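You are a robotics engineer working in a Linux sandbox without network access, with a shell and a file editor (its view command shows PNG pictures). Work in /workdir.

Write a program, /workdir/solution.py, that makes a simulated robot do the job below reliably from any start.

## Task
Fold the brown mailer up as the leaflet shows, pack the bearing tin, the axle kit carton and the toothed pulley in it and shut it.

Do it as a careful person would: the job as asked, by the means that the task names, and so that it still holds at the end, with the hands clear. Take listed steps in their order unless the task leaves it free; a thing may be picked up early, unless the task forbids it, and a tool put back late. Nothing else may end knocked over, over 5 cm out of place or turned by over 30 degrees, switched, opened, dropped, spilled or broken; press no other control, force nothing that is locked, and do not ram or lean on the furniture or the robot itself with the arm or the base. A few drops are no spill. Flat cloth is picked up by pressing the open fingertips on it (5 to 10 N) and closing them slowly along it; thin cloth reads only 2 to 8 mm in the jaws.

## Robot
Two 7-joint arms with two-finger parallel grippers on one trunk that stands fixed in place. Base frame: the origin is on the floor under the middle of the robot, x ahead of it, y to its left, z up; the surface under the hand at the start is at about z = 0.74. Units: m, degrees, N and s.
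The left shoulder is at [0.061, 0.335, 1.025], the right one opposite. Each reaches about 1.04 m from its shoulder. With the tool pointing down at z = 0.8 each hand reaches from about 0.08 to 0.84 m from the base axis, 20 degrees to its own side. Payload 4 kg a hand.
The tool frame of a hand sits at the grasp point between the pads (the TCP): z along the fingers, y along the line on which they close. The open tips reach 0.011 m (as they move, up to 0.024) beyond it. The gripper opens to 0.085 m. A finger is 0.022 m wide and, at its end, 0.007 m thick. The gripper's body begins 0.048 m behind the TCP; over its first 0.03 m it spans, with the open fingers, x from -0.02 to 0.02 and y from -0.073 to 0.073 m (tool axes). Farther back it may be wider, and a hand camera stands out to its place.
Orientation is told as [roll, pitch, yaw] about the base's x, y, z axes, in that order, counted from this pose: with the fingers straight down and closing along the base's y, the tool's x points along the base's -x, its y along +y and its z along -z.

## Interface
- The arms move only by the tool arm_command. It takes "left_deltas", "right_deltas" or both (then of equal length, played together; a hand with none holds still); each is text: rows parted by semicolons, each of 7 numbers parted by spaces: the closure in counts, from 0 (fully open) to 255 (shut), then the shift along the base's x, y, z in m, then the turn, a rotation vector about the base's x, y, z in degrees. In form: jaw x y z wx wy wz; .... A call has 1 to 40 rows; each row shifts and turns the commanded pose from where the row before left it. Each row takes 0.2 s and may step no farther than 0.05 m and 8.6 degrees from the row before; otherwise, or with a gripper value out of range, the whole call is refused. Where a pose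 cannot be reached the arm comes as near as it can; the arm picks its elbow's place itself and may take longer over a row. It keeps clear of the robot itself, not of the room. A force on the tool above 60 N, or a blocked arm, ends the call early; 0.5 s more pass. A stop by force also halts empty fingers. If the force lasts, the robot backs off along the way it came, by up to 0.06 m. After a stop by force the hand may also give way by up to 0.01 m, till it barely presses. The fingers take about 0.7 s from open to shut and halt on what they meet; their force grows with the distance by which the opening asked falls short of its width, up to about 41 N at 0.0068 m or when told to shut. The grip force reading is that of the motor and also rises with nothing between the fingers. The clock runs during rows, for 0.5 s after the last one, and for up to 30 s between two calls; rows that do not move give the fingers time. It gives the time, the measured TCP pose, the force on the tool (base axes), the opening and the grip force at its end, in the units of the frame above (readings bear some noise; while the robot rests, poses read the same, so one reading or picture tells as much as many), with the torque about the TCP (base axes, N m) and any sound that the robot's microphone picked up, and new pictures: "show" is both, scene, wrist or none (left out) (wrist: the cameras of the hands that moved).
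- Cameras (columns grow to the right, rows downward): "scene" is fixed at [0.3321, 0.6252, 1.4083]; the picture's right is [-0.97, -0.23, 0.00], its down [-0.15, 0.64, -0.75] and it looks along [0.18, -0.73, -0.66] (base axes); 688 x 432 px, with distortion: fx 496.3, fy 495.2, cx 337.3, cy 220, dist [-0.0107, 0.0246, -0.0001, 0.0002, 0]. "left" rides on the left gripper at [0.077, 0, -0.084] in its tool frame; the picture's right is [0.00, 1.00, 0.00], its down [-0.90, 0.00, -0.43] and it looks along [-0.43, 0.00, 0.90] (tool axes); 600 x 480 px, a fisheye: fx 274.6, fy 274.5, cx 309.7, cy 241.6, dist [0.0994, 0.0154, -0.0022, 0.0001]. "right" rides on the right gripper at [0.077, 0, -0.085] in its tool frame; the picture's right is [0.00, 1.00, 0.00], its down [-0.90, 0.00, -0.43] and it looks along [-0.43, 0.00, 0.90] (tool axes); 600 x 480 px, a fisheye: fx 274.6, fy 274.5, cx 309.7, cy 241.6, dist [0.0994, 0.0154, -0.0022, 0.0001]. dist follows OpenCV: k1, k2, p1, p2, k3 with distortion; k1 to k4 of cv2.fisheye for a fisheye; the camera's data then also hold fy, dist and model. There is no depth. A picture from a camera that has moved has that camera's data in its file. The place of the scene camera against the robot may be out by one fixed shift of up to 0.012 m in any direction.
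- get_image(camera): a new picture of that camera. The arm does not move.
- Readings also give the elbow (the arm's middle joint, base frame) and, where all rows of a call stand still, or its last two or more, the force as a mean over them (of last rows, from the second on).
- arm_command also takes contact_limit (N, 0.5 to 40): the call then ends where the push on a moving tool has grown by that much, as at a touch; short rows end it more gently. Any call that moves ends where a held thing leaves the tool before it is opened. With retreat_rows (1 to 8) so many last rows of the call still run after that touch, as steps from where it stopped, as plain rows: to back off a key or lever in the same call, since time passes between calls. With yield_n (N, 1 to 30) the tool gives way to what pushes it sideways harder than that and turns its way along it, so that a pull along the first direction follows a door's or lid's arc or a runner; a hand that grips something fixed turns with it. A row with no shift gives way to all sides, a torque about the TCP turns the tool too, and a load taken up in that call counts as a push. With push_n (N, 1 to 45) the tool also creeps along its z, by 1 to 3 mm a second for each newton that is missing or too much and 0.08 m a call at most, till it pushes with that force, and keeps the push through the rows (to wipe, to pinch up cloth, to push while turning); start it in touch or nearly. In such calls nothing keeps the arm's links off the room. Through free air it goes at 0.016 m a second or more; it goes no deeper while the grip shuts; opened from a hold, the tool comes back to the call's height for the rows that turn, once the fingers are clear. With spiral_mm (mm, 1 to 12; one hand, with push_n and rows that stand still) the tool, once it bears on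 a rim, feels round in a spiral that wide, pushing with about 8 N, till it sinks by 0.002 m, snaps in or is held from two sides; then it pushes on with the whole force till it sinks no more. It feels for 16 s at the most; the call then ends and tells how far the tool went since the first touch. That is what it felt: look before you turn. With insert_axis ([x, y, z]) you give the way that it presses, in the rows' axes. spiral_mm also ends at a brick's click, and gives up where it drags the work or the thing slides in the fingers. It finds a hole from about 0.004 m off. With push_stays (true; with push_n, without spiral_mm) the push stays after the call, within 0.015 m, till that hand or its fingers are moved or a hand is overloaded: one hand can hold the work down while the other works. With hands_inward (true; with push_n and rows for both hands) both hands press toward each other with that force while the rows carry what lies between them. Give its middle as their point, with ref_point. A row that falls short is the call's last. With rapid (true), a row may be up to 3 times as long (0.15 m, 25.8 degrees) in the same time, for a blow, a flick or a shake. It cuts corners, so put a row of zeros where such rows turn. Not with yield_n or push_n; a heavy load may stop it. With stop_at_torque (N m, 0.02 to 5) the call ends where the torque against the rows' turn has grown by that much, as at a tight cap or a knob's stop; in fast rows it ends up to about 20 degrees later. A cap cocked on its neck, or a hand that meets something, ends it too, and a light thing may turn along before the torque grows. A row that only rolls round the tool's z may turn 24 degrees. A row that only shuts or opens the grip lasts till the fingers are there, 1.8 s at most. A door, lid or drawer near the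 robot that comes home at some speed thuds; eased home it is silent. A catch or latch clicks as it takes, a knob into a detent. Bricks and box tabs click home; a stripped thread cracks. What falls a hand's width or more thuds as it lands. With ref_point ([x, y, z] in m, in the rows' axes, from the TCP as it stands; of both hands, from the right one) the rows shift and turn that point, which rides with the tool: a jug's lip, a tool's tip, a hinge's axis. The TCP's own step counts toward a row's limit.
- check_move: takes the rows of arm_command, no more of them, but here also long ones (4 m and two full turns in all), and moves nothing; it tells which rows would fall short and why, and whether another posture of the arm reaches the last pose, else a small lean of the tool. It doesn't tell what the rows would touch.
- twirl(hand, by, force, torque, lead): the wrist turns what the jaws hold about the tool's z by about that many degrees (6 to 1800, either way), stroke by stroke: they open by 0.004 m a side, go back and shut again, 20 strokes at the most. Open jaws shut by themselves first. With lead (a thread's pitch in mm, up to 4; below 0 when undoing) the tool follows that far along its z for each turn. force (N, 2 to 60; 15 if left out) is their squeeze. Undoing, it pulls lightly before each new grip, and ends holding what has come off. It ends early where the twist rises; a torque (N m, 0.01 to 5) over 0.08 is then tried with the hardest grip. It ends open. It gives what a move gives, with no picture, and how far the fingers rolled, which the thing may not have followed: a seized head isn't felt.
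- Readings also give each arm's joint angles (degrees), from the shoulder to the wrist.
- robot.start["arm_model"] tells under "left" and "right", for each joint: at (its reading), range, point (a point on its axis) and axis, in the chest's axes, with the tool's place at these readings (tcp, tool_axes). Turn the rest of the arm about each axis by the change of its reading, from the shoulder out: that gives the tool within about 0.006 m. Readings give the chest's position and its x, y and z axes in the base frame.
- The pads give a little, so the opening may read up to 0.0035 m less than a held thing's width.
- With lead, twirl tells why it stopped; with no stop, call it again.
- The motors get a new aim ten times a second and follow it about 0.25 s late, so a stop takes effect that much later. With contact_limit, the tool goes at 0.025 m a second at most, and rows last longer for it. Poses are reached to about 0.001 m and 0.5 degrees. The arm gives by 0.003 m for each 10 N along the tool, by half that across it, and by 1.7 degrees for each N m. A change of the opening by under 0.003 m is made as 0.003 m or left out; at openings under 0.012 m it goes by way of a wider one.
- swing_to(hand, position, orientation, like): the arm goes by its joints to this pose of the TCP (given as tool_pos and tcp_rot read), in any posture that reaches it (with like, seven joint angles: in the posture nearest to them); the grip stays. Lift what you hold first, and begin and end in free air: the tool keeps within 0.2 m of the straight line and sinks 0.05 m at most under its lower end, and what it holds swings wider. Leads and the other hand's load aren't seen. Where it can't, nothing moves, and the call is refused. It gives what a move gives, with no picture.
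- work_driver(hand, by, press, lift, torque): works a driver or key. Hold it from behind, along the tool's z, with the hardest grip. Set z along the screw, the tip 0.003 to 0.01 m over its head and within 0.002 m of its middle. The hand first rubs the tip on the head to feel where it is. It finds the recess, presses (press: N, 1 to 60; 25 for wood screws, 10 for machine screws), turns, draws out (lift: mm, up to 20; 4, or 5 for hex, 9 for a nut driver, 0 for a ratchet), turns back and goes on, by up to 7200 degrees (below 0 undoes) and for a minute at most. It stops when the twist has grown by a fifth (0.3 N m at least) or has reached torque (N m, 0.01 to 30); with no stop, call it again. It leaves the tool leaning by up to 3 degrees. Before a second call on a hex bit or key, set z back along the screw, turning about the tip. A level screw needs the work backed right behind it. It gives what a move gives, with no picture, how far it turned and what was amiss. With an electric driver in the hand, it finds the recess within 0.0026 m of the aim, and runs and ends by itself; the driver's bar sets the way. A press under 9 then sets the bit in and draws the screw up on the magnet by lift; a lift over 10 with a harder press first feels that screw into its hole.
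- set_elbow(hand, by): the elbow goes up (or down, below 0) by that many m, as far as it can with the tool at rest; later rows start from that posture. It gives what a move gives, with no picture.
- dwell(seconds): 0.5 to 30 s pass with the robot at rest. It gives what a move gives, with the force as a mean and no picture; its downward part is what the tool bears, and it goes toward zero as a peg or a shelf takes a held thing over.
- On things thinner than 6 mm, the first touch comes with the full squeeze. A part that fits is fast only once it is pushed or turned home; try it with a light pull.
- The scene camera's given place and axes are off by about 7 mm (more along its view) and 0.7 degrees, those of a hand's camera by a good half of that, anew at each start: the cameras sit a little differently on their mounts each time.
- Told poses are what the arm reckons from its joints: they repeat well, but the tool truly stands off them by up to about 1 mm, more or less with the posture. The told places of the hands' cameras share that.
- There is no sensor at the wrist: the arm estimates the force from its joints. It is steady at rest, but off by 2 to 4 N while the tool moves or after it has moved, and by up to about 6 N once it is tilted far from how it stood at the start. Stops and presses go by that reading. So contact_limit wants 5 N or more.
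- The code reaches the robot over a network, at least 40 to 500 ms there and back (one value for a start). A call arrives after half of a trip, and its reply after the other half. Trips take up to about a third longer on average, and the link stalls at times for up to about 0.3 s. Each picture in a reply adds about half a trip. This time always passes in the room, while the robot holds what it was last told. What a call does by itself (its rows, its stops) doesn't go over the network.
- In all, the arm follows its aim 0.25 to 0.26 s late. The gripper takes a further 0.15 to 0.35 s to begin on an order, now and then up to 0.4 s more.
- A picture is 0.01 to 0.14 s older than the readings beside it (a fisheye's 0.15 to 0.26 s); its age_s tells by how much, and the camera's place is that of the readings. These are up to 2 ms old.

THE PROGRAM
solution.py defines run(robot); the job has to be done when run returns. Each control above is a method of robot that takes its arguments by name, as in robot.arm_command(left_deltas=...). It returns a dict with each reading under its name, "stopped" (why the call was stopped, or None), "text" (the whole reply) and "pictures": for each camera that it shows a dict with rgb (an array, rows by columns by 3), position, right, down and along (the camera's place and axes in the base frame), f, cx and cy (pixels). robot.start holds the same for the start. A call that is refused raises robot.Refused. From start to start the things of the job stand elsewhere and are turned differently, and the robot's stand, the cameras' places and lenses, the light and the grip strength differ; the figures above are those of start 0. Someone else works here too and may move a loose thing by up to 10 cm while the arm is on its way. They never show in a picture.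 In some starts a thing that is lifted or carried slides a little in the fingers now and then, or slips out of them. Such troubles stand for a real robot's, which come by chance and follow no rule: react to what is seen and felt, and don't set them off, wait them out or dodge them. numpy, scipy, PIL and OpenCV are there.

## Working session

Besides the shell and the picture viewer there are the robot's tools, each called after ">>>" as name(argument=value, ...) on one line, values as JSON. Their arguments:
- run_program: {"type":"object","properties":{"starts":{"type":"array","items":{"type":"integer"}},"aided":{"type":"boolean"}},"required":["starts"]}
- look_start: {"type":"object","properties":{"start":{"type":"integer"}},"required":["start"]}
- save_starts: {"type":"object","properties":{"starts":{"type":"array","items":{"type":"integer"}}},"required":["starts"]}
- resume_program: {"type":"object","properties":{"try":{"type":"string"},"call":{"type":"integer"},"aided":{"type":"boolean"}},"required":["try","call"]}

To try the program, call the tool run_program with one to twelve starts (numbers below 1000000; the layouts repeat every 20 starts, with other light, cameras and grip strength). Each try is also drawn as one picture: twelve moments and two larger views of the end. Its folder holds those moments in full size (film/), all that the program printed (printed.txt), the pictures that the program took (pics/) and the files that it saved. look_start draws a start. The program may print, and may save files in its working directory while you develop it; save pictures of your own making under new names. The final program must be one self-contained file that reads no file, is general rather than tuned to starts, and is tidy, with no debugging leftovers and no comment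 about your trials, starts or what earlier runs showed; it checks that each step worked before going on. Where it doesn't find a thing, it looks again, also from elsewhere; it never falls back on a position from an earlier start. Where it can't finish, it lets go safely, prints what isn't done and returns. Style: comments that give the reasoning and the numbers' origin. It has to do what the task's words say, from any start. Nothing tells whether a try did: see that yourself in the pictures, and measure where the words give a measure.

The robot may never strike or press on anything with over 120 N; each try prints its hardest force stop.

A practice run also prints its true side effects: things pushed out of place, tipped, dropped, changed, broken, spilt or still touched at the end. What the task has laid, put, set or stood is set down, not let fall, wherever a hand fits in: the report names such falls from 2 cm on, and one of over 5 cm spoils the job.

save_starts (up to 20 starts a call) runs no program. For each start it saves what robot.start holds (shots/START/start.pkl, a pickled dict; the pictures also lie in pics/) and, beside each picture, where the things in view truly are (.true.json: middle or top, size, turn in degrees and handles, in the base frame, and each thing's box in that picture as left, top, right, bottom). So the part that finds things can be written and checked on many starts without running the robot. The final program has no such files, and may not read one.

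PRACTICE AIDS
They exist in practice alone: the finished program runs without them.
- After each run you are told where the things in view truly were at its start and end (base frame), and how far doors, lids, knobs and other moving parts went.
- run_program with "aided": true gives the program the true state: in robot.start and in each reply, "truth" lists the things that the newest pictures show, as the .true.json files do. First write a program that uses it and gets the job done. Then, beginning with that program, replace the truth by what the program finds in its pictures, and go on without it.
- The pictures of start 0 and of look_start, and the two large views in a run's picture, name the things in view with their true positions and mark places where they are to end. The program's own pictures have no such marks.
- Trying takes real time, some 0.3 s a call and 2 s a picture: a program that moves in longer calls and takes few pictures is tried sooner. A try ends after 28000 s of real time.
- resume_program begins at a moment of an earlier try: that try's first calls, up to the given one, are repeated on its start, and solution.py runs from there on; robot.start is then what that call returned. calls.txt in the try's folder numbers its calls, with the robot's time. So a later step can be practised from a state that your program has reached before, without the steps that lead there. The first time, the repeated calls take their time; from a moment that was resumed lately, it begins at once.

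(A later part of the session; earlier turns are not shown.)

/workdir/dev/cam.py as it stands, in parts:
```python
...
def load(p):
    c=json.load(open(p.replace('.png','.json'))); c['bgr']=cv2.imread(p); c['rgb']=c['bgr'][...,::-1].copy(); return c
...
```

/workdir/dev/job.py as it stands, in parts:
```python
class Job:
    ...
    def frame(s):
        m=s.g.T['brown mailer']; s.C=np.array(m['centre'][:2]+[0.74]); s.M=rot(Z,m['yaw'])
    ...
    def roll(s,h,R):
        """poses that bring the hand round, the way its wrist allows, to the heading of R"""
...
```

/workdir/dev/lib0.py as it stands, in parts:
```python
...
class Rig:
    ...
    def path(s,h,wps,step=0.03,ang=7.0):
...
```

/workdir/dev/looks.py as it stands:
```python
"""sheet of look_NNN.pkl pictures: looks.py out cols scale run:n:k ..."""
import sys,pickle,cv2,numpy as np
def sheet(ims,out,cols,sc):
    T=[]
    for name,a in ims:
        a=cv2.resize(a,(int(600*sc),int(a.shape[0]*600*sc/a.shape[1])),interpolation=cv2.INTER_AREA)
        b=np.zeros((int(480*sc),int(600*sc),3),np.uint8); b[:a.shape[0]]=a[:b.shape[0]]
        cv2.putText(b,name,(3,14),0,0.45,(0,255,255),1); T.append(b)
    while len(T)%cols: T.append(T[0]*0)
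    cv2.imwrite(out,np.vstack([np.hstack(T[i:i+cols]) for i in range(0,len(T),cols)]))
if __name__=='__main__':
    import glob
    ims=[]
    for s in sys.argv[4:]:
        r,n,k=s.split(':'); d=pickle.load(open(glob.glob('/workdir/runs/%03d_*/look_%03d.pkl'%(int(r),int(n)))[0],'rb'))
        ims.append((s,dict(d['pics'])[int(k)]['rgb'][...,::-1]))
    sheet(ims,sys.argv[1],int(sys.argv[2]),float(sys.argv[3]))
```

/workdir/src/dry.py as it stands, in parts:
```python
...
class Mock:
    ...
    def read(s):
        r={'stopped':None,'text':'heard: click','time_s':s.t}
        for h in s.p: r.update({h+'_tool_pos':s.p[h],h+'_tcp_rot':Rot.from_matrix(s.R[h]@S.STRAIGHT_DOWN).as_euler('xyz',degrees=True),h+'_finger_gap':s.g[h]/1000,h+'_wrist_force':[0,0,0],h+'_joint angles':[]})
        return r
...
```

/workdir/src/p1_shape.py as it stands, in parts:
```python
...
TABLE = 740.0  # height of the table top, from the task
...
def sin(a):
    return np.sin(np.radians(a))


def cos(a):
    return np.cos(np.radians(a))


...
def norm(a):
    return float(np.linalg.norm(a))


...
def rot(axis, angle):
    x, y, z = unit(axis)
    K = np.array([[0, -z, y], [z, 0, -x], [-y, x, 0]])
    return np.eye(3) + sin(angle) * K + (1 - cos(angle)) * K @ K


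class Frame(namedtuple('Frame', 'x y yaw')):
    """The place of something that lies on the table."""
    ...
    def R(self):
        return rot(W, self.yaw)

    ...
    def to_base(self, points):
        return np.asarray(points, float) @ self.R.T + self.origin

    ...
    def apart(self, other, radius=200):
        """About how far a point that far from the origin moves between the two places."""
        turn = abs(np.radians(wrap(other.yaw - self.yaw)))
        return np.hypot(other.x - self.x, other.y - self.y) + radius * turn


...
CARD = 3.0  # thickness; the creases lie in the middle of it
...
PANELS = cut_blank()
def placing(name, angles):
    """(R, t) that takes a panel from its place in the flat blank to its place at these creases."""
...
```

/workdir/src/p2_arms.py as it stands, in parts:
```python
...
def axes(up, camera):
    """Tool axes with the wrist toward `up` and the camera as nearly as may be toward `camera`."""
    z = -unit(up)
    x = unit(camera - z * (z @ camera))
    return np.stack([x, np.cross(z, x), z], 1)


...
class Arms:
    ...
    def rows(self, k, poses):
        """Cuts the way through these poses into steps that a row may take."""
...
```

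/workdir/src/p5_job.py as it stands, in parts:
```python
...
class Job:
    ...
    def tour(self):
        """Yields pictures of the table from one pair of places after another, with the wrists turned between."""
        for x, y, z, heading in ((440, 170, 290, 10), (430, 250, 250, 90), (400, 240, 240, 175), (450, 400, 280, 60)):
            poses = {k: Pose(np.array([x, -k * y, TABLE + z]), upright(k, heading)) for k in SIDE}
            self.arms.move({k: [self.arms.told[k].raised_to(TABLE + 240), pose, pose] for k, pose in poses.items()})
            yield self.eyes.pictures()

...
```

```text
truly, at the start (base frame, m): brown mailer middle [0.401, -0.146, 0.741], turned -42.0 degrees; bearing tin middle [0.325, 0.238, 0.748], turned -79.0 degrees; brown mailer inside top [0.404, -0.143, 0.743], turned -42.0 degrees; axle kit carton middle [0.325, -0.444, 0.748], turned -83.0 degrees; toothed pulley middle [0.426, -0.4, 0.748], turned -69.0 degrees; brown mailer left back ear middle [0.379, -0.006, 0.741], turned to 0.0 degrees (shut 90.0, open 0.0); brown mailer left outer wall middle [0.309, -0.064, 0.741], turned to -0.0 degrees (shut 90.0, open 0.0); brown mailer left lid wing middle [0.445, 0.057, 0.741], turned to 0.0 degrees (shut 90.0, open 0.0); brown mailer left wall top middle [0.281, -0.038, 0.741], turned to 0.0 degrees (shut 90.0, open 0.0); brown mailer back wall middle [0.462, -0.078, 0.741], turned to -0.0 degrees (shut 90.0, open 0.0); brown mailer left inner wall middle [0.253, -0.014, 0.741], turned to 0.0 degrees (shut 90.0, open 0.0); brown mailer lid middle [0.521, -0.011, 0.741], turned to -0.0 degrees (shut 90.0, open 0.0); brown mailer left front ear middle [0.259, -0.139, 0.741], turned to -0.0 degrees (shut 90.0, open 0.0); brown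 mailer tuck flap middle [0.579, 0.052, 0.741], turned to -0.0 degrees (shut 90.0, open 0.0); brown mailer front wall middle [0.34, -0.213, 0.741], turned to 0.0 degrees (shut 90.0, open 0.0); brown mailer right back ear middle [0.543, -0.153, 0.741], turned to 0.0 degrees (shut 90.0, open 0.0)
truly, at the end (base frame, m): brown mailer middle [0.401, -0.146, 0.741], turned -42.0 degrees; bearing tin middle [0.325, 0.238, 0.748], turned -79.0 degrees; brown mailer inside top [0.404, -0.143, 0.743], turned -42.0 degrees; axle kit carton middle [0.325, -0.444, 0.748], turned -83.0 degrees; toothed pulley middle [0.426, -0.4, 0.748], turned -69.0 degrees; brown mailer left lid wing middle [0.445, 0.057, 0.741], turned to 0.0 degrees (shut 90.0, open 0.0); brown mailer left back ear middle [0.379, -0.006, 0.741], turned to 0.0 degrees (shut 90.0, open 0.0); brown mailer lid middle [0.521, -0.011, 0.741], turned to -0.0 degrees (shut 90.0, open 0.0); brown mailer back wall middle [0.462, -0.078, 0.741], turned to -0.0 degrees (shut 90.0, open 0.0); brown mailer tuck flap middle [0.579, 0.052, 0.741], turned to -0.0 degrees (shut 90.0, open 0.0); brown mailer right front ear middle [0.423, -0.286, 0.741], turned to -0.0 degrees (shut 90.0, open 0.0); brown mailer left outer wall middle [0.309, -0.064, 0.741], turned to -0.0 degrees (shut 90.0, open 0.0); brown mailer left wall top middle [0.281, -0.038, 0.741], turned to 0.0 degrees (shut 90.0, open 0.0); brown mailer left inner wall middle [0.253, -0.014, 0.741], turned to 0.0 degrees (shut 90.0, open 0.0); brown mailer right wall top middle [0.521, -0.253, 0.741], turned to 0.0 degrees (shut 90.0, open 0.0); brown mailer right outer wall middle [0.493, -0.228, 0.741], turned to -0.0 degrees (shut 90.0, open 0.0)
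truly, parts that move: brown mailer left back ear turns from 90 (shut) to 0 (open) degrees: 0 at the start, 0 to 0 on the way, 0 at the end; brown mailer left outer wall turns from 90 (shut) to 0 (open) degrees: -0 at the start, -0 to -0 on the way, -0 at the end; brown mailer left lid wing turns from 90 (shut) to 0 (open) degrees: 0 at the start, 0 to 0 on the way, 0 at the end; brown mailer left wall top turns from 90 (shut) to 0 (open) degrees: 0 at the start, 0 to 0 on the way, 0 at the end; brown mailer back wall turns from 90 (shut) to 0 (open) degrees: -0 at the start, -0 to -0 on the way, -0 at the end; brown mailer left inner wall turns from 90 (shut) to 0 (open) degrees: 0 at the start, 0 to 0 on the way, 0 at the end; brown mailer lid turns from 90 (shut) to 0 (open) degrees: -0 at the start, -0 to -0 on the way, -0 at the end; brown mailer left front ear turns from 90 (shut) to 0 (open) degrees: -0 at the start, -0 to -0 on the way, -0 at the end
Traceback (most recent call last):
  File "solution.py", line 330, in run
    arms.move({k: [pose, pose] for k, pose in poses.items()})
    ~~~~~~~~~^^^^^^^^^^^^^^^^^^^^^^^^^^^^^^^^^^^^^^^^^^^^^^^^
  File "solution.py", line 318, in move
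    raise Trouble('a move ended early: ' + why)
<run_path>.Trouble: a move ended early: out of reach

start 29: the program crashed; ended at 3 s after 1 calls; force stops 0; side effects: none; picture: runs/029_start29/film.png
truly, at the start (base frame, m): brown mailer middle [0.447, -0.094, 0.741], turned -58.0 degrees; bearing tin middle [0.447, 0.2, 0.748], turned -105.0 degrees; brown mailer inside top [0.45, -0.092, 0.743], turned -58.0 degrees; axle kit carton middle [0.441, -0.357, 0.748], turned 47.0 degrees; toothed pulley middle [0.527, -0.395, 0.748], turned -79.0 degrees; brown mailer left lid wing middle [0.544, 0.089, 0.741], turned to 0.0 degrees (shut 90.0, open 0.0); brown mailer left back ear middle [0.463, 0.047, 0.741], turned to 0.0 degrees (shut 90.0, open 0.0); brown mailer lid middle [0.599, 0.002, 0.741], turned to -0.0 degrees (shut 90.0, open 0.0); brown mailer back wall middle [0.524, -0.046, 0.741], turned to -0.0 degrees (shut 90.0, open 0.0); brown mailer tuck flap middle [0.671, 0.048, 0.741], turned to -0.0 degrees (shut 90.0, open 0.0); brown mailer left outer wall middle [0.381, 0.009, 0.741], turned to -0.0 degrees (shut 90.0, open 0.0); brown mailer left wall top middle [0.361, 0.041, 0.741], turned to 0.0 degrees (shut 90.0, open 0.0); brown mailer left inner wall middle [0.341, 0.073, 0.741], turned to 0.0 degrees (shut 90.0, open 0.0); brown mailer right lid wing middle [0.654, -0.084, 0.741], turned to 0.0 degrees (shut 90.0, open 0.0); brown mailer right back ear middle [0.581, -0.139, 0.741], turned to 0.0 degrees (shut 90.0, open 0.0); brown mailer right inner wall middle [0.553, -0.262, 0.741], turned to 0.0 degrees (shut 90.0, open 0.0)
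truly, at the end (base frame, m): brown mailer middle [0.447, -0.094, 0.741], turned -58.0 degrees; bearing tin middle [0.447, 0.2, 0.748], turned -105.0 degrees; brown mailer inside top [0.45, -0.092, 0.743], turned -58.0 degrees; axle kit carton middle [0.441, -0.357, 0.748], turned 47.0 degrees; toothed pulley middle [0.527, -0.395, 0.748], turned -79.0 degrees; brown mailer left lid wing middle [0.544, 0.089, 0.741], turned to 0.0 degrees (shut 90.0, open 0.0); brown mailer left back ear middle [0.463, 0.047, 0.741], turned to 0.0 degrees (shut 90.0, open 0.0); brown mailer right inner wall middle [0.553, -0.262, 0.741], turned to 0.0 degrees (shut 90.0, open 0.0); brown mailer lid middle [0.599, 0.002, 0.741], turned to -0.0 degrees (shut 90.0, open 0.0); brown mailer tuck flap middle [0.671, 0.048, 0.741], turned to -0.0 degrees (shut 90.0, open 0.0); brown mailer back wall middle [0.524, -0.046, 0.741], turned to -0.0 degrees (shut 90.0, open 0.0); brown mailer right wall top middle [0.533, -0.23, 0.741], turned to 0.0 degrees (shut 90.0, open 0.0); brown mailer left wall top middle [0.361, 0.041, 0.741], turned to 0.0 degrees (shut 90.0, open 0.0); brown mailer left outer wall middle [0.381, 0.009, 0.741], turned to -0.0 degrees (shut 90.0, open 0.0); brown mailer left inner wall middle [0.341, 0.073, 0.741], turned to 0.0 degrees (shut 90.0, open 0.0); brown mailer right front ear middle [0.43, -0.235, 0.741], turned to -0.0 degrees (shut 90.0, open 0.0)
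truly, parts that move: brown mailer left lid wing turns from 90 (shut) to 0 (open) degrees: 0 at the start, 0 to 0 on the way, 0 at the end; brown mailer left back ear turns from 90 (shut) to 0 (open) degrees: 0 at the start, 0 to 0 on the way, 0 at the end; brown mailer lid turns from 90 (shut) to 0 (open) degrees: -0 at the start, -0 to -0 on the way, -0 at the end; brown mailer back wall turns from 90 (shut) to 0 (open) degrees: -0 at the start, -0 to -0 on the way, -0 at the end; brown mailer tuck flap turns from 90 (shut) to 0 (open) degrees: -0 at the start, -0 to -0 on the way, -0 at the end; brown mailer left outer wall turns from 90 (shut) to 0 (open) degrees: -0 at the start, -0 to -0 on the way, -0 at the end; brown mailer left wall top turns from 90 (shut) to 0 (open) degrees: 0 at the start, 0 to 0 on the way, 0 at the end; brown mailer left inner wall turns from 90 (shut) to 0 (open) degrees: 0 at the start, 0 to 0 on the way, 0 at the end
Traceback (most recent call last):
  File "solution.py", line 330, in run
    arms.move({k: [pose, pose] for k, pose in poses.items()})
    ~~~~~~~~~^^^^^^^^^^^^^^^^^^^^^^^^^^^^^^^^^^^^^^^^^^^^^^^^
  File "solution.py", line 318, in move
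    raise Trouble('a move ended early: ' + why)
<run_path>.Trouble: a move ended early: out of reach

start 30: the program ran to its end; ended at 10 s after 6 calls; force stops 0; side effects: none; picture: runs/029_start30/film.png
truly, at the start (base frame, m): brown mailer middle [0.463, 0.014, 0.741], turned -86.0 degrees; bearing tin middle [0.413, 0.363, 0.748], turned -91.0 degrees; brown mailer inside top [0.467, 0.015, 0.743], turned -86.0 degrees; axle kit carton middle [0.435, -0.304, 0.748], turned -79.0 degrees; toothed pulley middle [0.547, -0.26, 0.748], turned -85.0 degrees; brown mailer left back ear middle [0.544, 0.131, 0.741], turned to 0.0 degrees (shut 90.0, open 0.0); brown mailer left outer wall middle [0.454, 0.137, 0.741], turned to -0.0 degrees (shut 90.0, open 0.0); brown mailer left wall top middle [0.451, 0.175, 0.741], turned to 0.0 degrees (shut 90.0, open 0.0); brown mailer left inner wall middle [0.448, 0.212, 0.741], turned to 0.0 degrees (shut 90.0, open 0.0); brown mailer right inner wall middle [0.477, -0.183, 0.741], turned to 0.0 degrees (shut 90.0, open 0.0); brown mailer left lid wing middle [0.635, 0.13, 0.741], turned to 0.0 degrees (shut 90.0, open 0.0); brown mailer back wall middle [0.554, 0.021, 0.741], turned to -0.0 degrees (shut 90.0, open 0.0); brown mailer right wall top middle [0.474, -0.146, 0.741], turned to 0.0 degrees (shut 90.0, open 0.0); brown mailer right outer wall middle [0.472, -0.108, 0.741], turned to -0.0 degrees (shut 90.0, open 0.0); brown mailer left front ear middle [0.365, 0.117, 0.741], turned to -0.0 degrees (shut 90.0, open 0.0); brown mailer lid middle [0.643, 0.028, 0.741], turned to -0.0 degrees (shut 90.0, open 0.0)
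truly, at the end (base frame, m): brown mailer middle [0.463, 0.014, 0.741], turned -86.0 degrees; bearing tin middle [0.413, 0.363, 0.748], turned -91.0 degrees; brown mailer inside top [0.467, 0.015, 0.743], turned -86.0 degrees; axle kit carton middle [0.435, -0.304, 0.748], turned -79.0 degrees; toothed pulley middle [0.547, -0.26, 0.748], turned -85.0 degrees; brown mailer left inner wall middle [0.448, 0.212, 0.741], turned to 0.0 degrees (shut 90.0, open 0.0); brown mailer right inner wall middle [0.477, -0.183, 0.741], turned to 0.0 degrees (shut 90.0, open 0.0); brown mailer left wall top middle [0.451, 0.175, 0.741], turned to 0.0 degrees (shut 90.0, open 0.0); brown mailer right wall top middle [0.474, -0.146, 0.741], turned to 0.0 degrees (shut 90.0, open 0.0); brown mailer left outer wall middle [0.454, 0.137, 0.741], turned to -0.0 degrees (shut 90.0, open 0.0); brown mailer right outer wall middle [0.472, -0.108, 0.741], turned to -0.0 degrees (shut 90.0, open 0.0); brown mailer left back ear middle [0.544, 0.131, 0.741], turned to 0.0 degrees (shut 90.0, open 0.0); brown mailer left front ear middle [0.365, 0.117, 0.741], turned to -0.0 degrees (shut 90.0, open 0.0); brown mailer right front ear middle [0.381, -0.102, 0.741], turned to -0.0 degrees (shut 90.0, open 0.0); brown mailer right back ear middle [0.56, -0.089, 0.741], turned to 0.0 degrees (shut 90.0, open 0.0); brown mailer left lid wing middle [0.635, 0.13, 0.741], turned to 0.0 degrees (shut 90.0, open 0.0)
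truly, parts that move: brown mailer left back ear turns from 90 (shut) to 0 (open) degrees: 0 at the start, 0 to 0 on the way, 0 at the end; brown mailer left outer wall turns from 90 (shut) to 0 (open) degrees: -0 at the start, -0 to -0 on the way, -0 at the end; brown mailer left wall top turns from 90 (shut) to 0 (open) degrees: 0 at the start, 0 to 0 on the way, 0 at the end; brown mailer left inner wall turns from 90 (shut) to 0 (open) degrees: 0 at the start, 0 to 0 on the way, 0 at the end; brown mailer right inner wall turns from 90 (shut) to 0 (open) degrees: 0 at the start, 0 to 0 on the way, 0 at the end; brown mailer left lid wing turns from 90 (shut) to 0 (open) degrees: 0 at the start, 0 to 0 on the way, 0 at the end; brown mailer back wall turns from 90 (shut) to 0 (open) degrees: -0 at the start, -0 to -0 on the way, -0 at the end; brown mailer right wall top turns from 90 (shut) to 0 (open) degrees: 0 at the start, 0 to 0 on the way, 0 at the end

start 31: the program crashed; ended at 2 s after 1 calls; force stops 0; side effects: none; picture: runs/029_start31/film.png
truly, at the start (base frame, m): brown mailer middle [0.405, -0.031, 0.741], turned -112.0 degrees; bearing tin middle [0.331, 0.245, 0.748], turned -93.0 degrees; brown mailer inside top [0.409, -0.032, 0.743], turned -112.0 degrees; axle kit carton middle [0.298, -0.382, 0.748], turned -22.0 degrees; toothed pulley middle [0.4, -0.372, 0.748], turned -92.0 degrees; brown mailer left outer wall middle [0.45, 0.084, 0.741], turned to -0.0 degrees (shut 90.0, open 0.0); brown mailer left wall top middle [0.464, 0.119, 0.741], turned to 0.0 degrees (shut 90.0, open 0.0); brown mailer left back ear middle [0.529, 0.039, 0.741], turned to 0.0 degrees (shut 90.0, open 0.0); brown mailer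 left inner wall middle [0.478, 0.154, 0.741], turned to 0.0 degrees (shut 90.0, open 0.0); brown mailer left front ear middle [0.362, 0.105, 0.741], turned to -0.0 degrees (shut 90.0, open 0.0); brown mailer back wall middle [0.49, -0.064, 0.741], turned to -0.0 degrees (shut 90.0, open 0.0); brown mailer right lid wing middle [0.535, -0.192, 0.741], turned to 0.0 degrees (shut 90.0, open 0.0); brown mailer front wall middle [0.321, 0.003, 0.741], turned to 0.0 degrees (shut 90.0, open 0.0); brown mailer left lid wing middle [0.61, -0.002, 0.741], turned to 0.0 degrees (shut 90.0, open 0.0); brown mailer right back ear middle [0.448, -0.166, 0.741], turned to 0.0 degrees (shut 90.0, open 0.0); brown mailer lid middle [0.573, -0.097, 0.741], turned to -0.0 degrees (shut 90.0, open 0.0)
truly, at the end (base frame, m): brown mailer middle [0.405, -0.031, 0.741], turned -112.0 degrees; bearing tin middle [0.331, 0.245, 0.748], turned -93.0 degrees; brown mailer inside top [0.409, -0.032, 0.743], turned -112.0 degrees; axle kit carton middle [0.298, -0.382, 0.748], turned -22.0 degrees; toothed pulley middle [0.4, -0.372, 0.748], turned -92.0 degrees; brown mailer left outer wall middle [0.45, 0.084, 0.741], turned to -0.0 degrees (shut 90.0, open 0.0); brown mailer left wall top middle [0.464, 0.119, 0.741], turned to 0.0 degrees (shut 90.0, open 0.0); brown mailer left inner wall middle [0.478, 0.154, 0.741], turned to 0.0 degrees (shut 90.0, open 0.0); brown mailer right lid wing middle [0.535, -0.192, 0.741], turned to 0.0 degrees (shut 90.0, open 0.0); brown mailer left back ear middle [0.529, 0.039, 0.741], turned to 0.0 degrees (shut 90.0, open 0.0); brown mailer left front ear middle [0.362, 0.105, 0.741], turned to -0.0 degrees (shut 90.0, open 0.0); brown mailer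 right back ear middle [0.448, -0.166, 0.741], turned to 0.0 degrees (shut 90.0, open 0.0); brown mailer back wall middle [0.49, -0.064, 0.741], turned to -0.0 degrees (shut 90.0, open 0.0); brown mailer left lid wing middle [0.61, -0.002, 0.741], turned to 0.0 degrees (shut 90.0, open 0.0); brown mailer right inner wall middle [0.332, -0.215, 0.741], turned to 0.0 degrees (shut 90.0, open 0.0); brown mailer front wall middle [0.321, 0.003, 0.741], turned to 0.0 degrees (shut 90.0, open 0.0)
truly, parts that move: brown mailer left outer wall turns from 90 (shut) to 0 (open) degrees: -0 at the start, -0 to -0 on the way, -0 at the end; brown mailer left wall top turns from 90 (shut) to 0 (open) degrees: 0 at the start, 0 to 0 on the way, 0 at the end; brown mailer left back ear turns from 90 (shut) to 0 (open) degrees: 0 at the start, 0 to 0 on the way, 0 at the end; brown mailer left inner wall turns from 90 (shut) to 0 (open) degrees: 0 at the start, 0 to 0 on the way, 0 at the end; brown mailer left front ear turns from 90 (shut) to 0 (open) degrees: -0 at the start, -0 to -0 on the way, -0 at the end; brown mailer back wall turns from 90 (shut) to 0 (open) degrees: -0 at the start, -0 to -0 on the way, -0 at the end; brown mailer right lid wing turns from 90 (shut) to 0 (open) degrees: 0 at the start, 0 to 0 on the way, 0 at the end; brown mailer front wall turns from 90 (shut) to 0 (open) degrees: 0 at the start, 0 to 0 on the way, 0 at the end
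Traceback (most recent call last):
  File "solution.py", line 330, in run
    arms.move({k: [pose, pose] for k, pose in poses.items()})
    ~~~~~~~~~^^^^^^^^^^^^^^^^^^^^^^^^^^^^^^^^^^^^^^^^^^^^^^^^
  File "solution.py", line 318, in move
    raise Trouble('a move ended early: ' + why)
<run_path>.Trouble: a move ended early: out of reach
```

```bash
cd /workdir; ls -la --time-style=full-iso runs/*/tour.pkl | awk '{print $7,$9}'
```

```text
22:14:28.732006324 runs/029_start21/tour.pkl
22:13:11.182339050 runs/029_start22/tour.pkl
22:13:50.280742442 runs/029_start23/tour.pkl
22:13:08.750156044 runs/029_start24/tour.pkl
22:13:10.543661230 runs/029_start25/tour.pkl
22:13:48.747311055 runs/029_start26/tour.pkl
22:13:47.231146387 runs/029_start30/tour.pkl
```

```bash
cd /workdir
python - <<'EOF'
import pickle,numpy as np
np.set_printoptions(precision=2,suppress=True,linewidth=200)
for n in range(20):
    s=pickle.load(open(f'shots/{n}/start.pkl','rb'))
    print(n,'X' if n in(0,7,8,9,11) else ' ',*[np.array(s[h+k]).round(2 if 'pos' in k else 0) for h in('left','right') for k in('_tool_pos','_joint angles')],round(s['left_tcp_rot'][2]),round(s['right_tcp_rot'][2]))
EOF
cat runs/029_start20/calls.txt runs/029_start31/calls.txt
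```

```text
0 X [0.44 0.12 1.06] [  8.  21. -32.  80.  11.  82. 141.] [ 0.46 -0.3   1.05] [-45.  36. -86.  90.  36.  88. 138.] 0 0
1   [0.53 0.13 0.98] [  6.  34. -30.  78.  17.  73. 144.] [ 0.54 -0.29  0.98] [-28.  39. -60.  83.  34.  78. 147.] 0 0
2   [0.45 0.11 1.04] [ 13.  22. -24.  83.   9.  77. 142.] [ 0.47 -0.27  1.02] [-39.  39. -82.  91.  38.  85. 135.] 0 0
3   [0.43 0.16 1.08] [  0.  15. -32.  84.   8.  83. 148.] [ 0.51 -0.18  1.  ] [ -9.  32. -46.  82.  24.  76. 142.] 0 0
4   [0.51 0.18 1.02] [ -5.  29. -39.  79.  18.  78. 146.] [ 0.51 -0.2   1.05] [-12.  29. -49.  76.  22.  84. 145.] 0 0
5   [0.51 0.32 0.99] [-36.  35. -62.  87.  32.  76. 150.] [ 0.52 -0.16  1.02] [ -5.  33. -45.  76.  23.  80. 141.] 0 0
6   [0.45 0.1  1.05] [  9.  23. -33.  81.  13.  80. 138.] [ 0.54 -0.42  1.02] [  26.   38.   69.   79.  -35.   86. -140.] 0 0
7 X [0.45 0.3  1.07] [-45.  39. -92.  88.  40.  93. 135.] [ 0.45 -0.09  1.08] [ 16.  22. -23.  75.   8.  84. 141.] 0 0
8 X [ 0.38 -0.02  0.98] [ 37.  26. -16.  86.   8.  69. 125.] [ 0.42 -0.54  0.99] [  -6.   19.   34.   97.  -11.   68. -138.] 0 0
9 X [0.38 0.01 1.02] [ 42.  21.  -4.  86.   2.  74. 133.] [ 0.51 -0.42  1.  ] [  24.   29.   54.   89.  -24.   75. -147.] 0 0
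10   [0.5  0.21 1.03] [-10.  26. -39.  82.  16.  78. 150.] [ 0.48 -0.26  1.  ] [-27.  27. -54.  93.  23.  72. 149.] 0 0
11 X [0.54 0.03 1.08] [ 26.  38. -15.  48.  10.  95. 143.] [ 0.47 -0.42  1.07] [  29.   20.   59.   86.  -17.   84. -149.] 0 0
12   [0.57 0.3  0.98] [-31.  49. -72.  77.  46.  85. 142.] [ 0.52 -0.14  1.01] [  2.  32. -36.  76.  19.  78. 143.] 0 0
13   [0.53 0.13 1.02] [  3.  34. -37.  72.  19.  80. 142.] [ 0.44 -0.32  1.07] [-51.  35. -91.  90.  35.  90. 141.] 0 0
14   [0.47 0.27 1.01] [-32.  27. -60.  92.  24.  75. 148.] [ 0.43 -0.16  1.07] [ -8.  18. -44.  85.  13.  82. 143.] 0 0
15   [0.53 0.12 1.02] [  5.  33. -34.  72.  18.  80. 142.] [ 0.56 -0.28  0.98] [-26.  42. -61.  78.  37.  80. 146.] 0 0
16   [0.52 0.16 1.01] [ -0.  30. -34.  78.  17.  76. 146.] [ 0.5  -0.21  0.98] [-16.  32. -49.  89.  25.  71. 143.] 0 0
17   [0.53 0.14 0.99] [ -1.  35. -41.  77.  23.  76. 140.] [ 0.56 -0.28  0.98] [-26.  42. -61.  78.  37.  80. 146.] 0 0
18   [0.45 0.08 1.06] [ 20.  23. -20.  77.   8.  81. 141.] [ 0.45 -0.31  1.06] [-48.  36. -88.  90.  36.  89. 139.] 0 0
19   [0.38 0.02 1.  ] [ 44.  21.  -1.  89.   0.  71. 135.] [ 0.46 -0.44  1.05] [  27.   21.   62.   89.  -19.   81. -144.] 0 0
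1 2.8 s arm_command
1 2.3 s arm_command
```

```bash
cd /workdir; cat > /tmp/c.py <<'EOF'
import pickle,glob,cv2,numpy as np,sys
sys.path[:0]=['/workdir/dev']
from looks import sheet
ims=[]
for n in (22,25,26):
    d=pickle.load(open(f'/workdir/runs/029_start{n}/tour.pkl','rb'))
    for i in (0,1,3,5): ims.append((f'{n}:{i}',d['pics'][i][1]['rgb'][...,::-1]))
sheet(ims,'/tmp/a.png',4,0.7)
EOF
python /tmp/c.py
```

```text
(no output)
```

View /tmp/a.png

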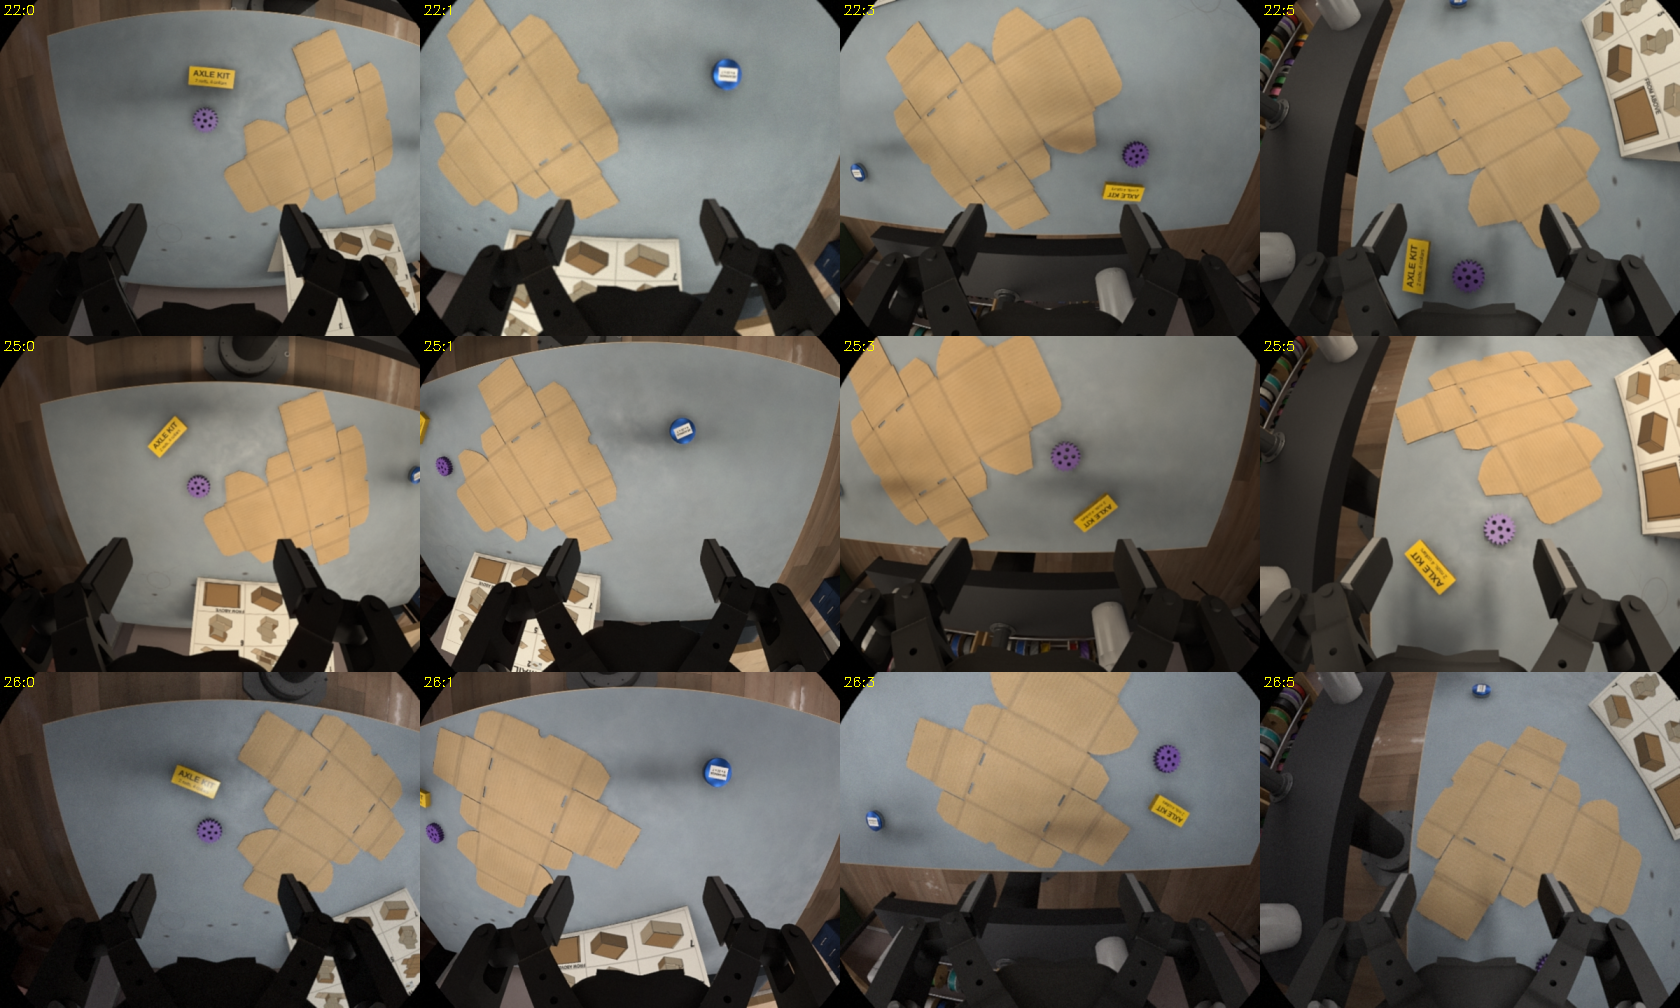

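```bash
cd /workdir/src; cat > p3_eyes.py <<'EOF'


# ---------------------------------------------------------------- the pictures

PIXEL = 1 / 275  # about what one pixel of a hand's camera spans, in radians


def square(n):
    return np.ones((n, n), np.uint8)


def grown(mask, n):
    return cv2.dilate(np.uint8(mask), square(n)) > 0


def opened(mask, n):
    return cv2.morphologyEx(np.uint8(mask), cv2.MORPH_OPEN, square(n)) > 0


def blobs(mask, least):
    """The connected parts of a mask that have at least that many pixels, the largest first."""
    _, labels, stats, _ = cv2.connectedComponentsWithStats(np.uint8(mask))
    areas = stats[1:, cv2.CC_STAT_AREA]
    return [labels == i + 1 for i in np.argsort(-areas) if areas[i] >= least]


def thinned(rows, most):
    return rows[np.linspace(0, len(rows) - 1, most).astype(int)] if len(rows) > most else rows


class View:
    """A picture from a hand's fisheye camera, its pixels sorted by colour.

    Colours are log ratios of red and blue to green, counted from the table's own, which takes out
    the light and the camera's cast. Card is warmer than the table by about 0.8 (red minus blue).
    """

    def __init__(self, hand, picture):
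        self.hand, self.lens = hand, picture
        self.told_at = 1000 * np.array(picture['position'])
        self.told_R = np.stack([picture[axis] for axis in ('right', 'down', 'along')], 1)
        self.mount(np.zeros(6))
        rgb = cv2.GaussianBlur(np.float32(picture['rgb']), (0, 0), 0.7) + 4
        self.pixels = np.moveaxis(np.indices(rgb.shape[:2])[::-1], 0, -1)
        red, blue, light = np.log(rgb[..., 0] / rgb[..., 1]), np.log(rgb[..., 2] / rgb[..., 1]), rgb.mean(2)
        x, y = np.moveaxis(self.on_plane(self.pixels)[..., :2], -1, 0)
        grey = (abs(x - 500) < 150) & (abs(y) < 600) & (abs(red - blue + 0.1) < 0.3) & (abs(red + blue) < 0.3) & (light > 70)
        if grey.sum() < 500:
            grey = light >= np.median(light)
        self.red, self.blue = red - np.median(red[grey]), blue - np.median(blue[grey])
        self.light = light / np.median(light[grey])
        self.warmth, self.chroma = self.red - self.blue, np.hypot(self.red, self.blue)
        self.hue = np.degrees(np.arctan2(self.blue, self.red))
        self.card = (self.warmth > 0.45) & (abs(self.hue + 50) < 18) & (self.light > 0.12)
        self.table = opened((self.chroma < 0.16) & (self.light > 0.5), 3)

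    def mount(self, error):
        """Moves the camera from its told place: a shift and a turn along its own axes."""
        self.at = self.told_at + self.told_R @ error[:3]
        self.R = self.told_R @ Rotation.from_rotvec(np.radians(error[3:])).as_matrix()

    def bent(self, angle):
        return angle * np.polyval([*self.lens['dist'][::-1], 1], angle ** 2)

    def project(self, points):
        x, y, z = np.moveaxis((points - self.at) @ self.R, -1, 0)
        aside = np.hypot(x, y) + 1e-9
        scale = self.bent(np.minimum(np.arctan2(aside, z), 1.5)) / aside
        return np.stack([self.lens['f'] * x * scale + self.lens['cx'], self.lens['fy'] * y * scale + self.lens['cy']], -1)

    def rays(self, pixels):
        """Unit vectors in the camera's axes."""
        x, y = (pixels[..., 0] - self.lens['cx']) / self.lens['f'], (pixels[..., 1] - self.lens['cy']) / self.lens['fy']
        aside, angles = np.hypot(x, y) + 1e-9, np.linspace(0, 1.5, 300)
        angle = np.interp(aside, self.bent(angles), angles)
        return np.stack([x / aside * np.sin(angle), y / aside * np.sin(angle), np.cos(angle)], -1)

    def on_plane(self, pixels, height=0.0):
        """Where these pixels' rays come down to that height over the table; far off if they never do."""
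        rays = self.rays(pixels) @ self.R.T
        return self.at + rays * (TABLE + height - self.at[2]) / np.minimum(rays[..., 2:], -1e-3)

    def sample(self, image, points):
        """The image's values where these points show, and 0 outside the picture."""
        column, row = np.moveaxis(np.round(self.project(points)).astype(int), -1, 0)
        inside = (column >= 0) & (column < image.shape[1]) & (row >= 0) & (row < image.shape[0])
        return np.where(inside, image[row * inside, column * inside], 0)

    def trace(self, near, far):
        """Finds card against the table between these x; beyond, the floor and the leaflet's drawings are brown too."""
        x, y = np.moveaxis(self.on_plane(self.pixels)[..., :2], -1, 0)
        zone = (x > near) & (x < far) & (abs(y) < 560)
        card = opened(self.card & zone, 3)
        table = sum(blobs(self.table & zone, 600), np.zeros_like(zone))  # but not what shows through the slots
        self.verdict = card.astype(np.int8) - table
        probes = self.pixels[::8, ::8][self.verdict[::8, ::8] != 0]
        self.probes, self.probe_is_card = self.rays(probes), card[probes[:, 1], probes[:, 0]]
        level, between = self.warmth - 0.36, grown(card, 7) & grown(table, 7) & zone
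        outline = []
        for step in ((0, 1), (1, 0)):
            beside = np.roll(level, (-step[1], -step[0]), (0, 1))
            crossing = between & (level * beside < 0)
            outline.append(self.pixels[crossing] + np.outer(level[crossing] / (level - beside)[crossing], step))
        self.outline = self.rays(thinned(np.vstack(outline), 700))
        return self


# ---------------------------------------------------------------- matching the mailer to pictures

def slab(outline):
    return np.array([(u, v, w) for w in (0, CARD) for u, v in outline], float)


SLABS = {name: slab(panel.outline) for name, panel in PANELS.items()}
FIRST_CORNER = np.cumsum([0] + [len(corners) for corners in SLABS.values()])


def corners_at(angles):
    """The corners of all panels in one array, in the mailer's frame."""
    return np.vstack([SLABS[name] @ R.T + t for name in PANELS for R, t in [placing(name, angles)]])


def normals(a, b):
    n = np.cross(a, b)
    return n / np.linalg.norm(n, axis=-1, keepdims=True)


def nearest_edges(view, corners, rays):
    """How many pixels each ray passes outside the mailer's silhouette, and the two corners of the edge it is nearest.

    Each panel is convex, so it shows as a convex cone; the mailer is the union of those cones.
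    """
    seen = (corners - view.at) @ view.R
    distance, edges = np.full(len(rays), np.inf), np.zeros((len(rays), 2), int)
    for first, last in zip(FIRST_CORNER, FIRST_CORNER[1:]):
        own = seen[first:last]
        flat = own @ axes(-own.mean(0), np.array([0.6, 0.8, 1e-3]))
        ring = first + cv2.convexHull(np.float32(flat[:, :2] / np.maximum(flat[:, 2:], 1)), returnPoints=False).ravel()
        pairs = np.stack([np.roll(ring, -1), ring], 1)
        outside = rays @ normals(seen[pairs[:, 0]], seen[pairs[:, 1]]).T / PIXEL
        nearer = outside.max(1) < distance
        distance[nearer], edges[nearer] = outside.max(1)[nearer], pairs[outside.argmax(1)[nearer]]
    return distance, edges


def mismatch(views, corners):
    """The area in which pictures and model disagree about what is card, as a part of the card's area."""
    wrong = 0
    for view in views:
        distance, _ = nearest_edges(view, corners, view.probes)
        wrong += np.sum(np.where(view.probe_is_card, distance, -distance) > 2)
    return wrong / max(1, sum(view.probe_is_card.sum() for view in views))


def fit_outline(views, model, guess, spread):
    """The parameters for which model(parameters), the mailer's corners, best follows the traced outlines.

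    Gauss-Newton with weights that shut out points ever nearer the silhouette, so that a hand in
    the way does no harm. `spread` tells how far each parameter may reasonably be from its guess.
    """
    def residuals(values, edges):
        corners, parts = model(values), []
        for view, pairs in zip(views, edges):
            seen = (corners - view.at) @ view.R
            parts.append(np.sum(view.outline * normals(seen[pairs[:, 0]], seen[pairs[:, 1]]), 1) / PIXEL)
        return np.concatenate(parts)

    values = np.array(guess, float)
    for reach_px in (24, 16, 12, 8, 6, 5, 4, 3, 3, 2.5, 2.5):
        corners = model(values)
        edges = [nearest_edges(view, corners, view.outline)[1] for view in views]
        off = residuals(values, edges)
        slope = np.stack([residuals(values + 0.01 * step, edges) - off for step in np.eye(len(values))], 1) / 0.01
        weight = np.maximum(0, 1 - (off / reach_px) ** 2) ** 2 / 10  # some ten neighbours err together
        prior = 1 / np.square(spread)
        values -= np.linalg.solve(slope.T * weight @ slope + np.diag(prior), slope.T * weight @ off + prior * (values - guess))
    model(values)
    return values


def likely_places(views, angles, xs, ys, yaws, count):
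    """Of a grid of places, a few distinct ones at which most of the mailer would show as card."""
    corners = corners_at(angles)
    spots = np.vstack([0.8 * own + 0.2 * own.mean(0) for first, last in zip(FIRST_CORNER, FIRST_CORNER[1:])
                       for own in [corners[(first + last) // 2:last]]])
    origins = np.array([(x, y, TABLE) for x in xs for y in ys], float)
    scores = np.array([sum(view.sample(view.verdict, origins[:, None] + spots @ rot(W, yaw).T).sum(1) for view in views)
                       for yaw in yaws])
    places = []
    for turn, origin in zip(*np.unravel_index(np.argsort(-scores, axis=None)[:300], scores.shape)):
        place = Frame(*origins[origin, :2], yaws[turn])
        if all(place.apart(other) > 50 for other in places):
            places.append(place)
    return places[:count]
EOF
cat > /workdir/dev/vis.py <<'EOF'
import sys,pickle,glob,time,cv2,numpy as np
sys.path[:0]=['/workdir/dev']
np.set_printoptions(precision=2,suppress=True,linewidth=200)
src=''.join(open('/workdir/src/'+f).read() for f in ('p1_shape.py','p2_arms.py','p3_eyes.py'))
exec(compile(src,'sol','exec'))
from looks import sheet
def tour(n): return pickle.load(open(glob.glob(f'/workdir/runs/*_start{n}/tour.pkl')[-1],'rb'))
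def look(r,n): return pickle.load(open(glob.glob('/workdir/runs/%03d_*/look_%03d.pkl'%(r,n))[0],'rb'))
def true_frame(T,n='brown mailer'): t=T[n]; return Frame(1000*t['centre'][0],1000*t['centre'][1],t['yaw'])
def overlay(v,corners=None,classes=False):
    a=v.lens['rgb'][...,::-1].copy()
    if classes: a[v.verdict>0]=a[v.verdict>0]//2+np.uint8([0,0,100]); a[v.verdict<0]=a[v.verdict<0]//2+np.uint8([100,40,0])
    if corners is not None:
        for f,l in zip(FIRST_CORNER,FIRST_CORNER[1:]):
            o=corners[(f+l)//2:l]; pts=np.vstack([np.linspace(p,q,8) for p,q in zip(o,np.roll(o,-1,0))])
            cv2.polylines(a,[np.int32(v.project(pts)*16)],True,(0,255,0),1,cv2.LINE_AA,4)
    if hasattr(v,'outline'):
        for p in v.project(v.at+v.outline@v.R.T): a[int(round(p[1]))%480,int(round(p[0]))%600]=(255,0,255)
    return a
EOF
cat > /tmp/v1.py <<'EOF'
exec(open('/workdir/dev/vis.py').read())
ims=[]
for n in (21,22,23,24,25,26,30):
    d=tour(n); t0=time.time(); views=[View(k,p).trace(200,800) for k,p in d['pics'] if k]; t1=time.time()
    F=true_frame(d['T']); flat=corners_at({})
    P=likely_places(views,{},range(300,641,20),range(-260,261,20),range(-180,180,8),3); t2=time.time()
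    def model(p):
        for v in views: v.mount(p[3:9] if v.hand>0 else p[9:])
        return Frame(*p[:3]).to_base(flat)
    p=fit_outline(views,model,[*P[0]]+[0]*12,[50,50,20]+[3,3,3,.4,.4,.4]*2); t3=time.time()
    c=model(p); r=np.concatenate([nearest_edges(v,c,v.outline)[0] for v in views]); i=abs(r)<2.5
    print(n,np.array(P[0])-F,'err',p[:3]-F,p[3:9],p[9:],'in %.2f mean %.2f sd %.2f mis %.3f'%(i.mean(),r[i].mean(),r[i].std(),mismatch(views,c)),'%.1f %.1f %.1f'%(t1-t0,t2-t1,t3-t2))
    if n in(25,26): ims+=[(str(n),overlay(v,c,True)) for v in views[::2]]
sheet(ims,'/tmp/a.png',3,0.9)
EOF
python /tmp/v1.py
```

```text
21 [-8. 13. -2.] err [-0.13 -0.43 -0.37] [ 0.41 -2.25  5.39  0.08 -0.08  0.56] [ 0.78 -1.1  -2.64 -0.    0.26 -0.27] in 0.82 mean 0.01 sd 0.65 mis 0.040 0.4 0.6 0.4
22 [-1. -4.  2.] err [ 1.35 -0.63 -0.39] [ 4.35  1.02  2.28  0.26 -0.31  0.01] [ 0.91  2.11 -4.71 -0.1   0.15  0.12] in 0.78 mean -0.14 sd 0.65 mis 0.074 0.4 0.6 0.3
23 [ 67. -25. 130.] err [ 63.68 -24.84 131.09] [ 0.27 -4.76 16.75 -0.41  0.1  -0.55] [ 0.72 -4.15  6.14  0.15 -0.06  0.27] in 0.16 mean -0.23 sd 1.37 mis 0.474 0.3 0.6 0.3
24 [ 65.  64. 121.] err [ 66.48  65.71 120.83] [-0.71 -1.65  7.96  0.15  0.13 -0.36] [-0.93 -1.61  8.68 -0.05 -0.07  0.36] in 0.20 mean -0.42 sd 1.38 mis 0.309 0.3 0.6 0.3
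25 [-24. -89. 120.] err [-26.72 -95.68 118.98] [ 3.27 -0.46  9.2  -0.26 -0.01  0.78] [-1.54 -1.54  5.22  0.04 -0.53  0.24] in 0.20 mean -0.44 sd 1.37 mis 0.383 0.3 0.6 0.3
26 [ 86.  11. 235.] err [ 84.26  14.82 235.78] [ 3.97 -1.95  3.6   0.08 -0.1   0.13] [ 0.08 -3.88  9.43  0.15 -0.07  0.74] in 0.17 mean -0.48 sd 1.34 mis 0.444 0.3 0.6 0.3
30 [-3.  6.  2.] err [-0.21  0.67  0.27] [-0.88 -3.03 -4.09  0.09 -0.15 -0.44] [-2.63 -0.86  0.26  0.2  -0.18 -0.09] in 0.78 mean 0.00 sd 0.65 mis 0.146 0.3 0.6 0.3
```

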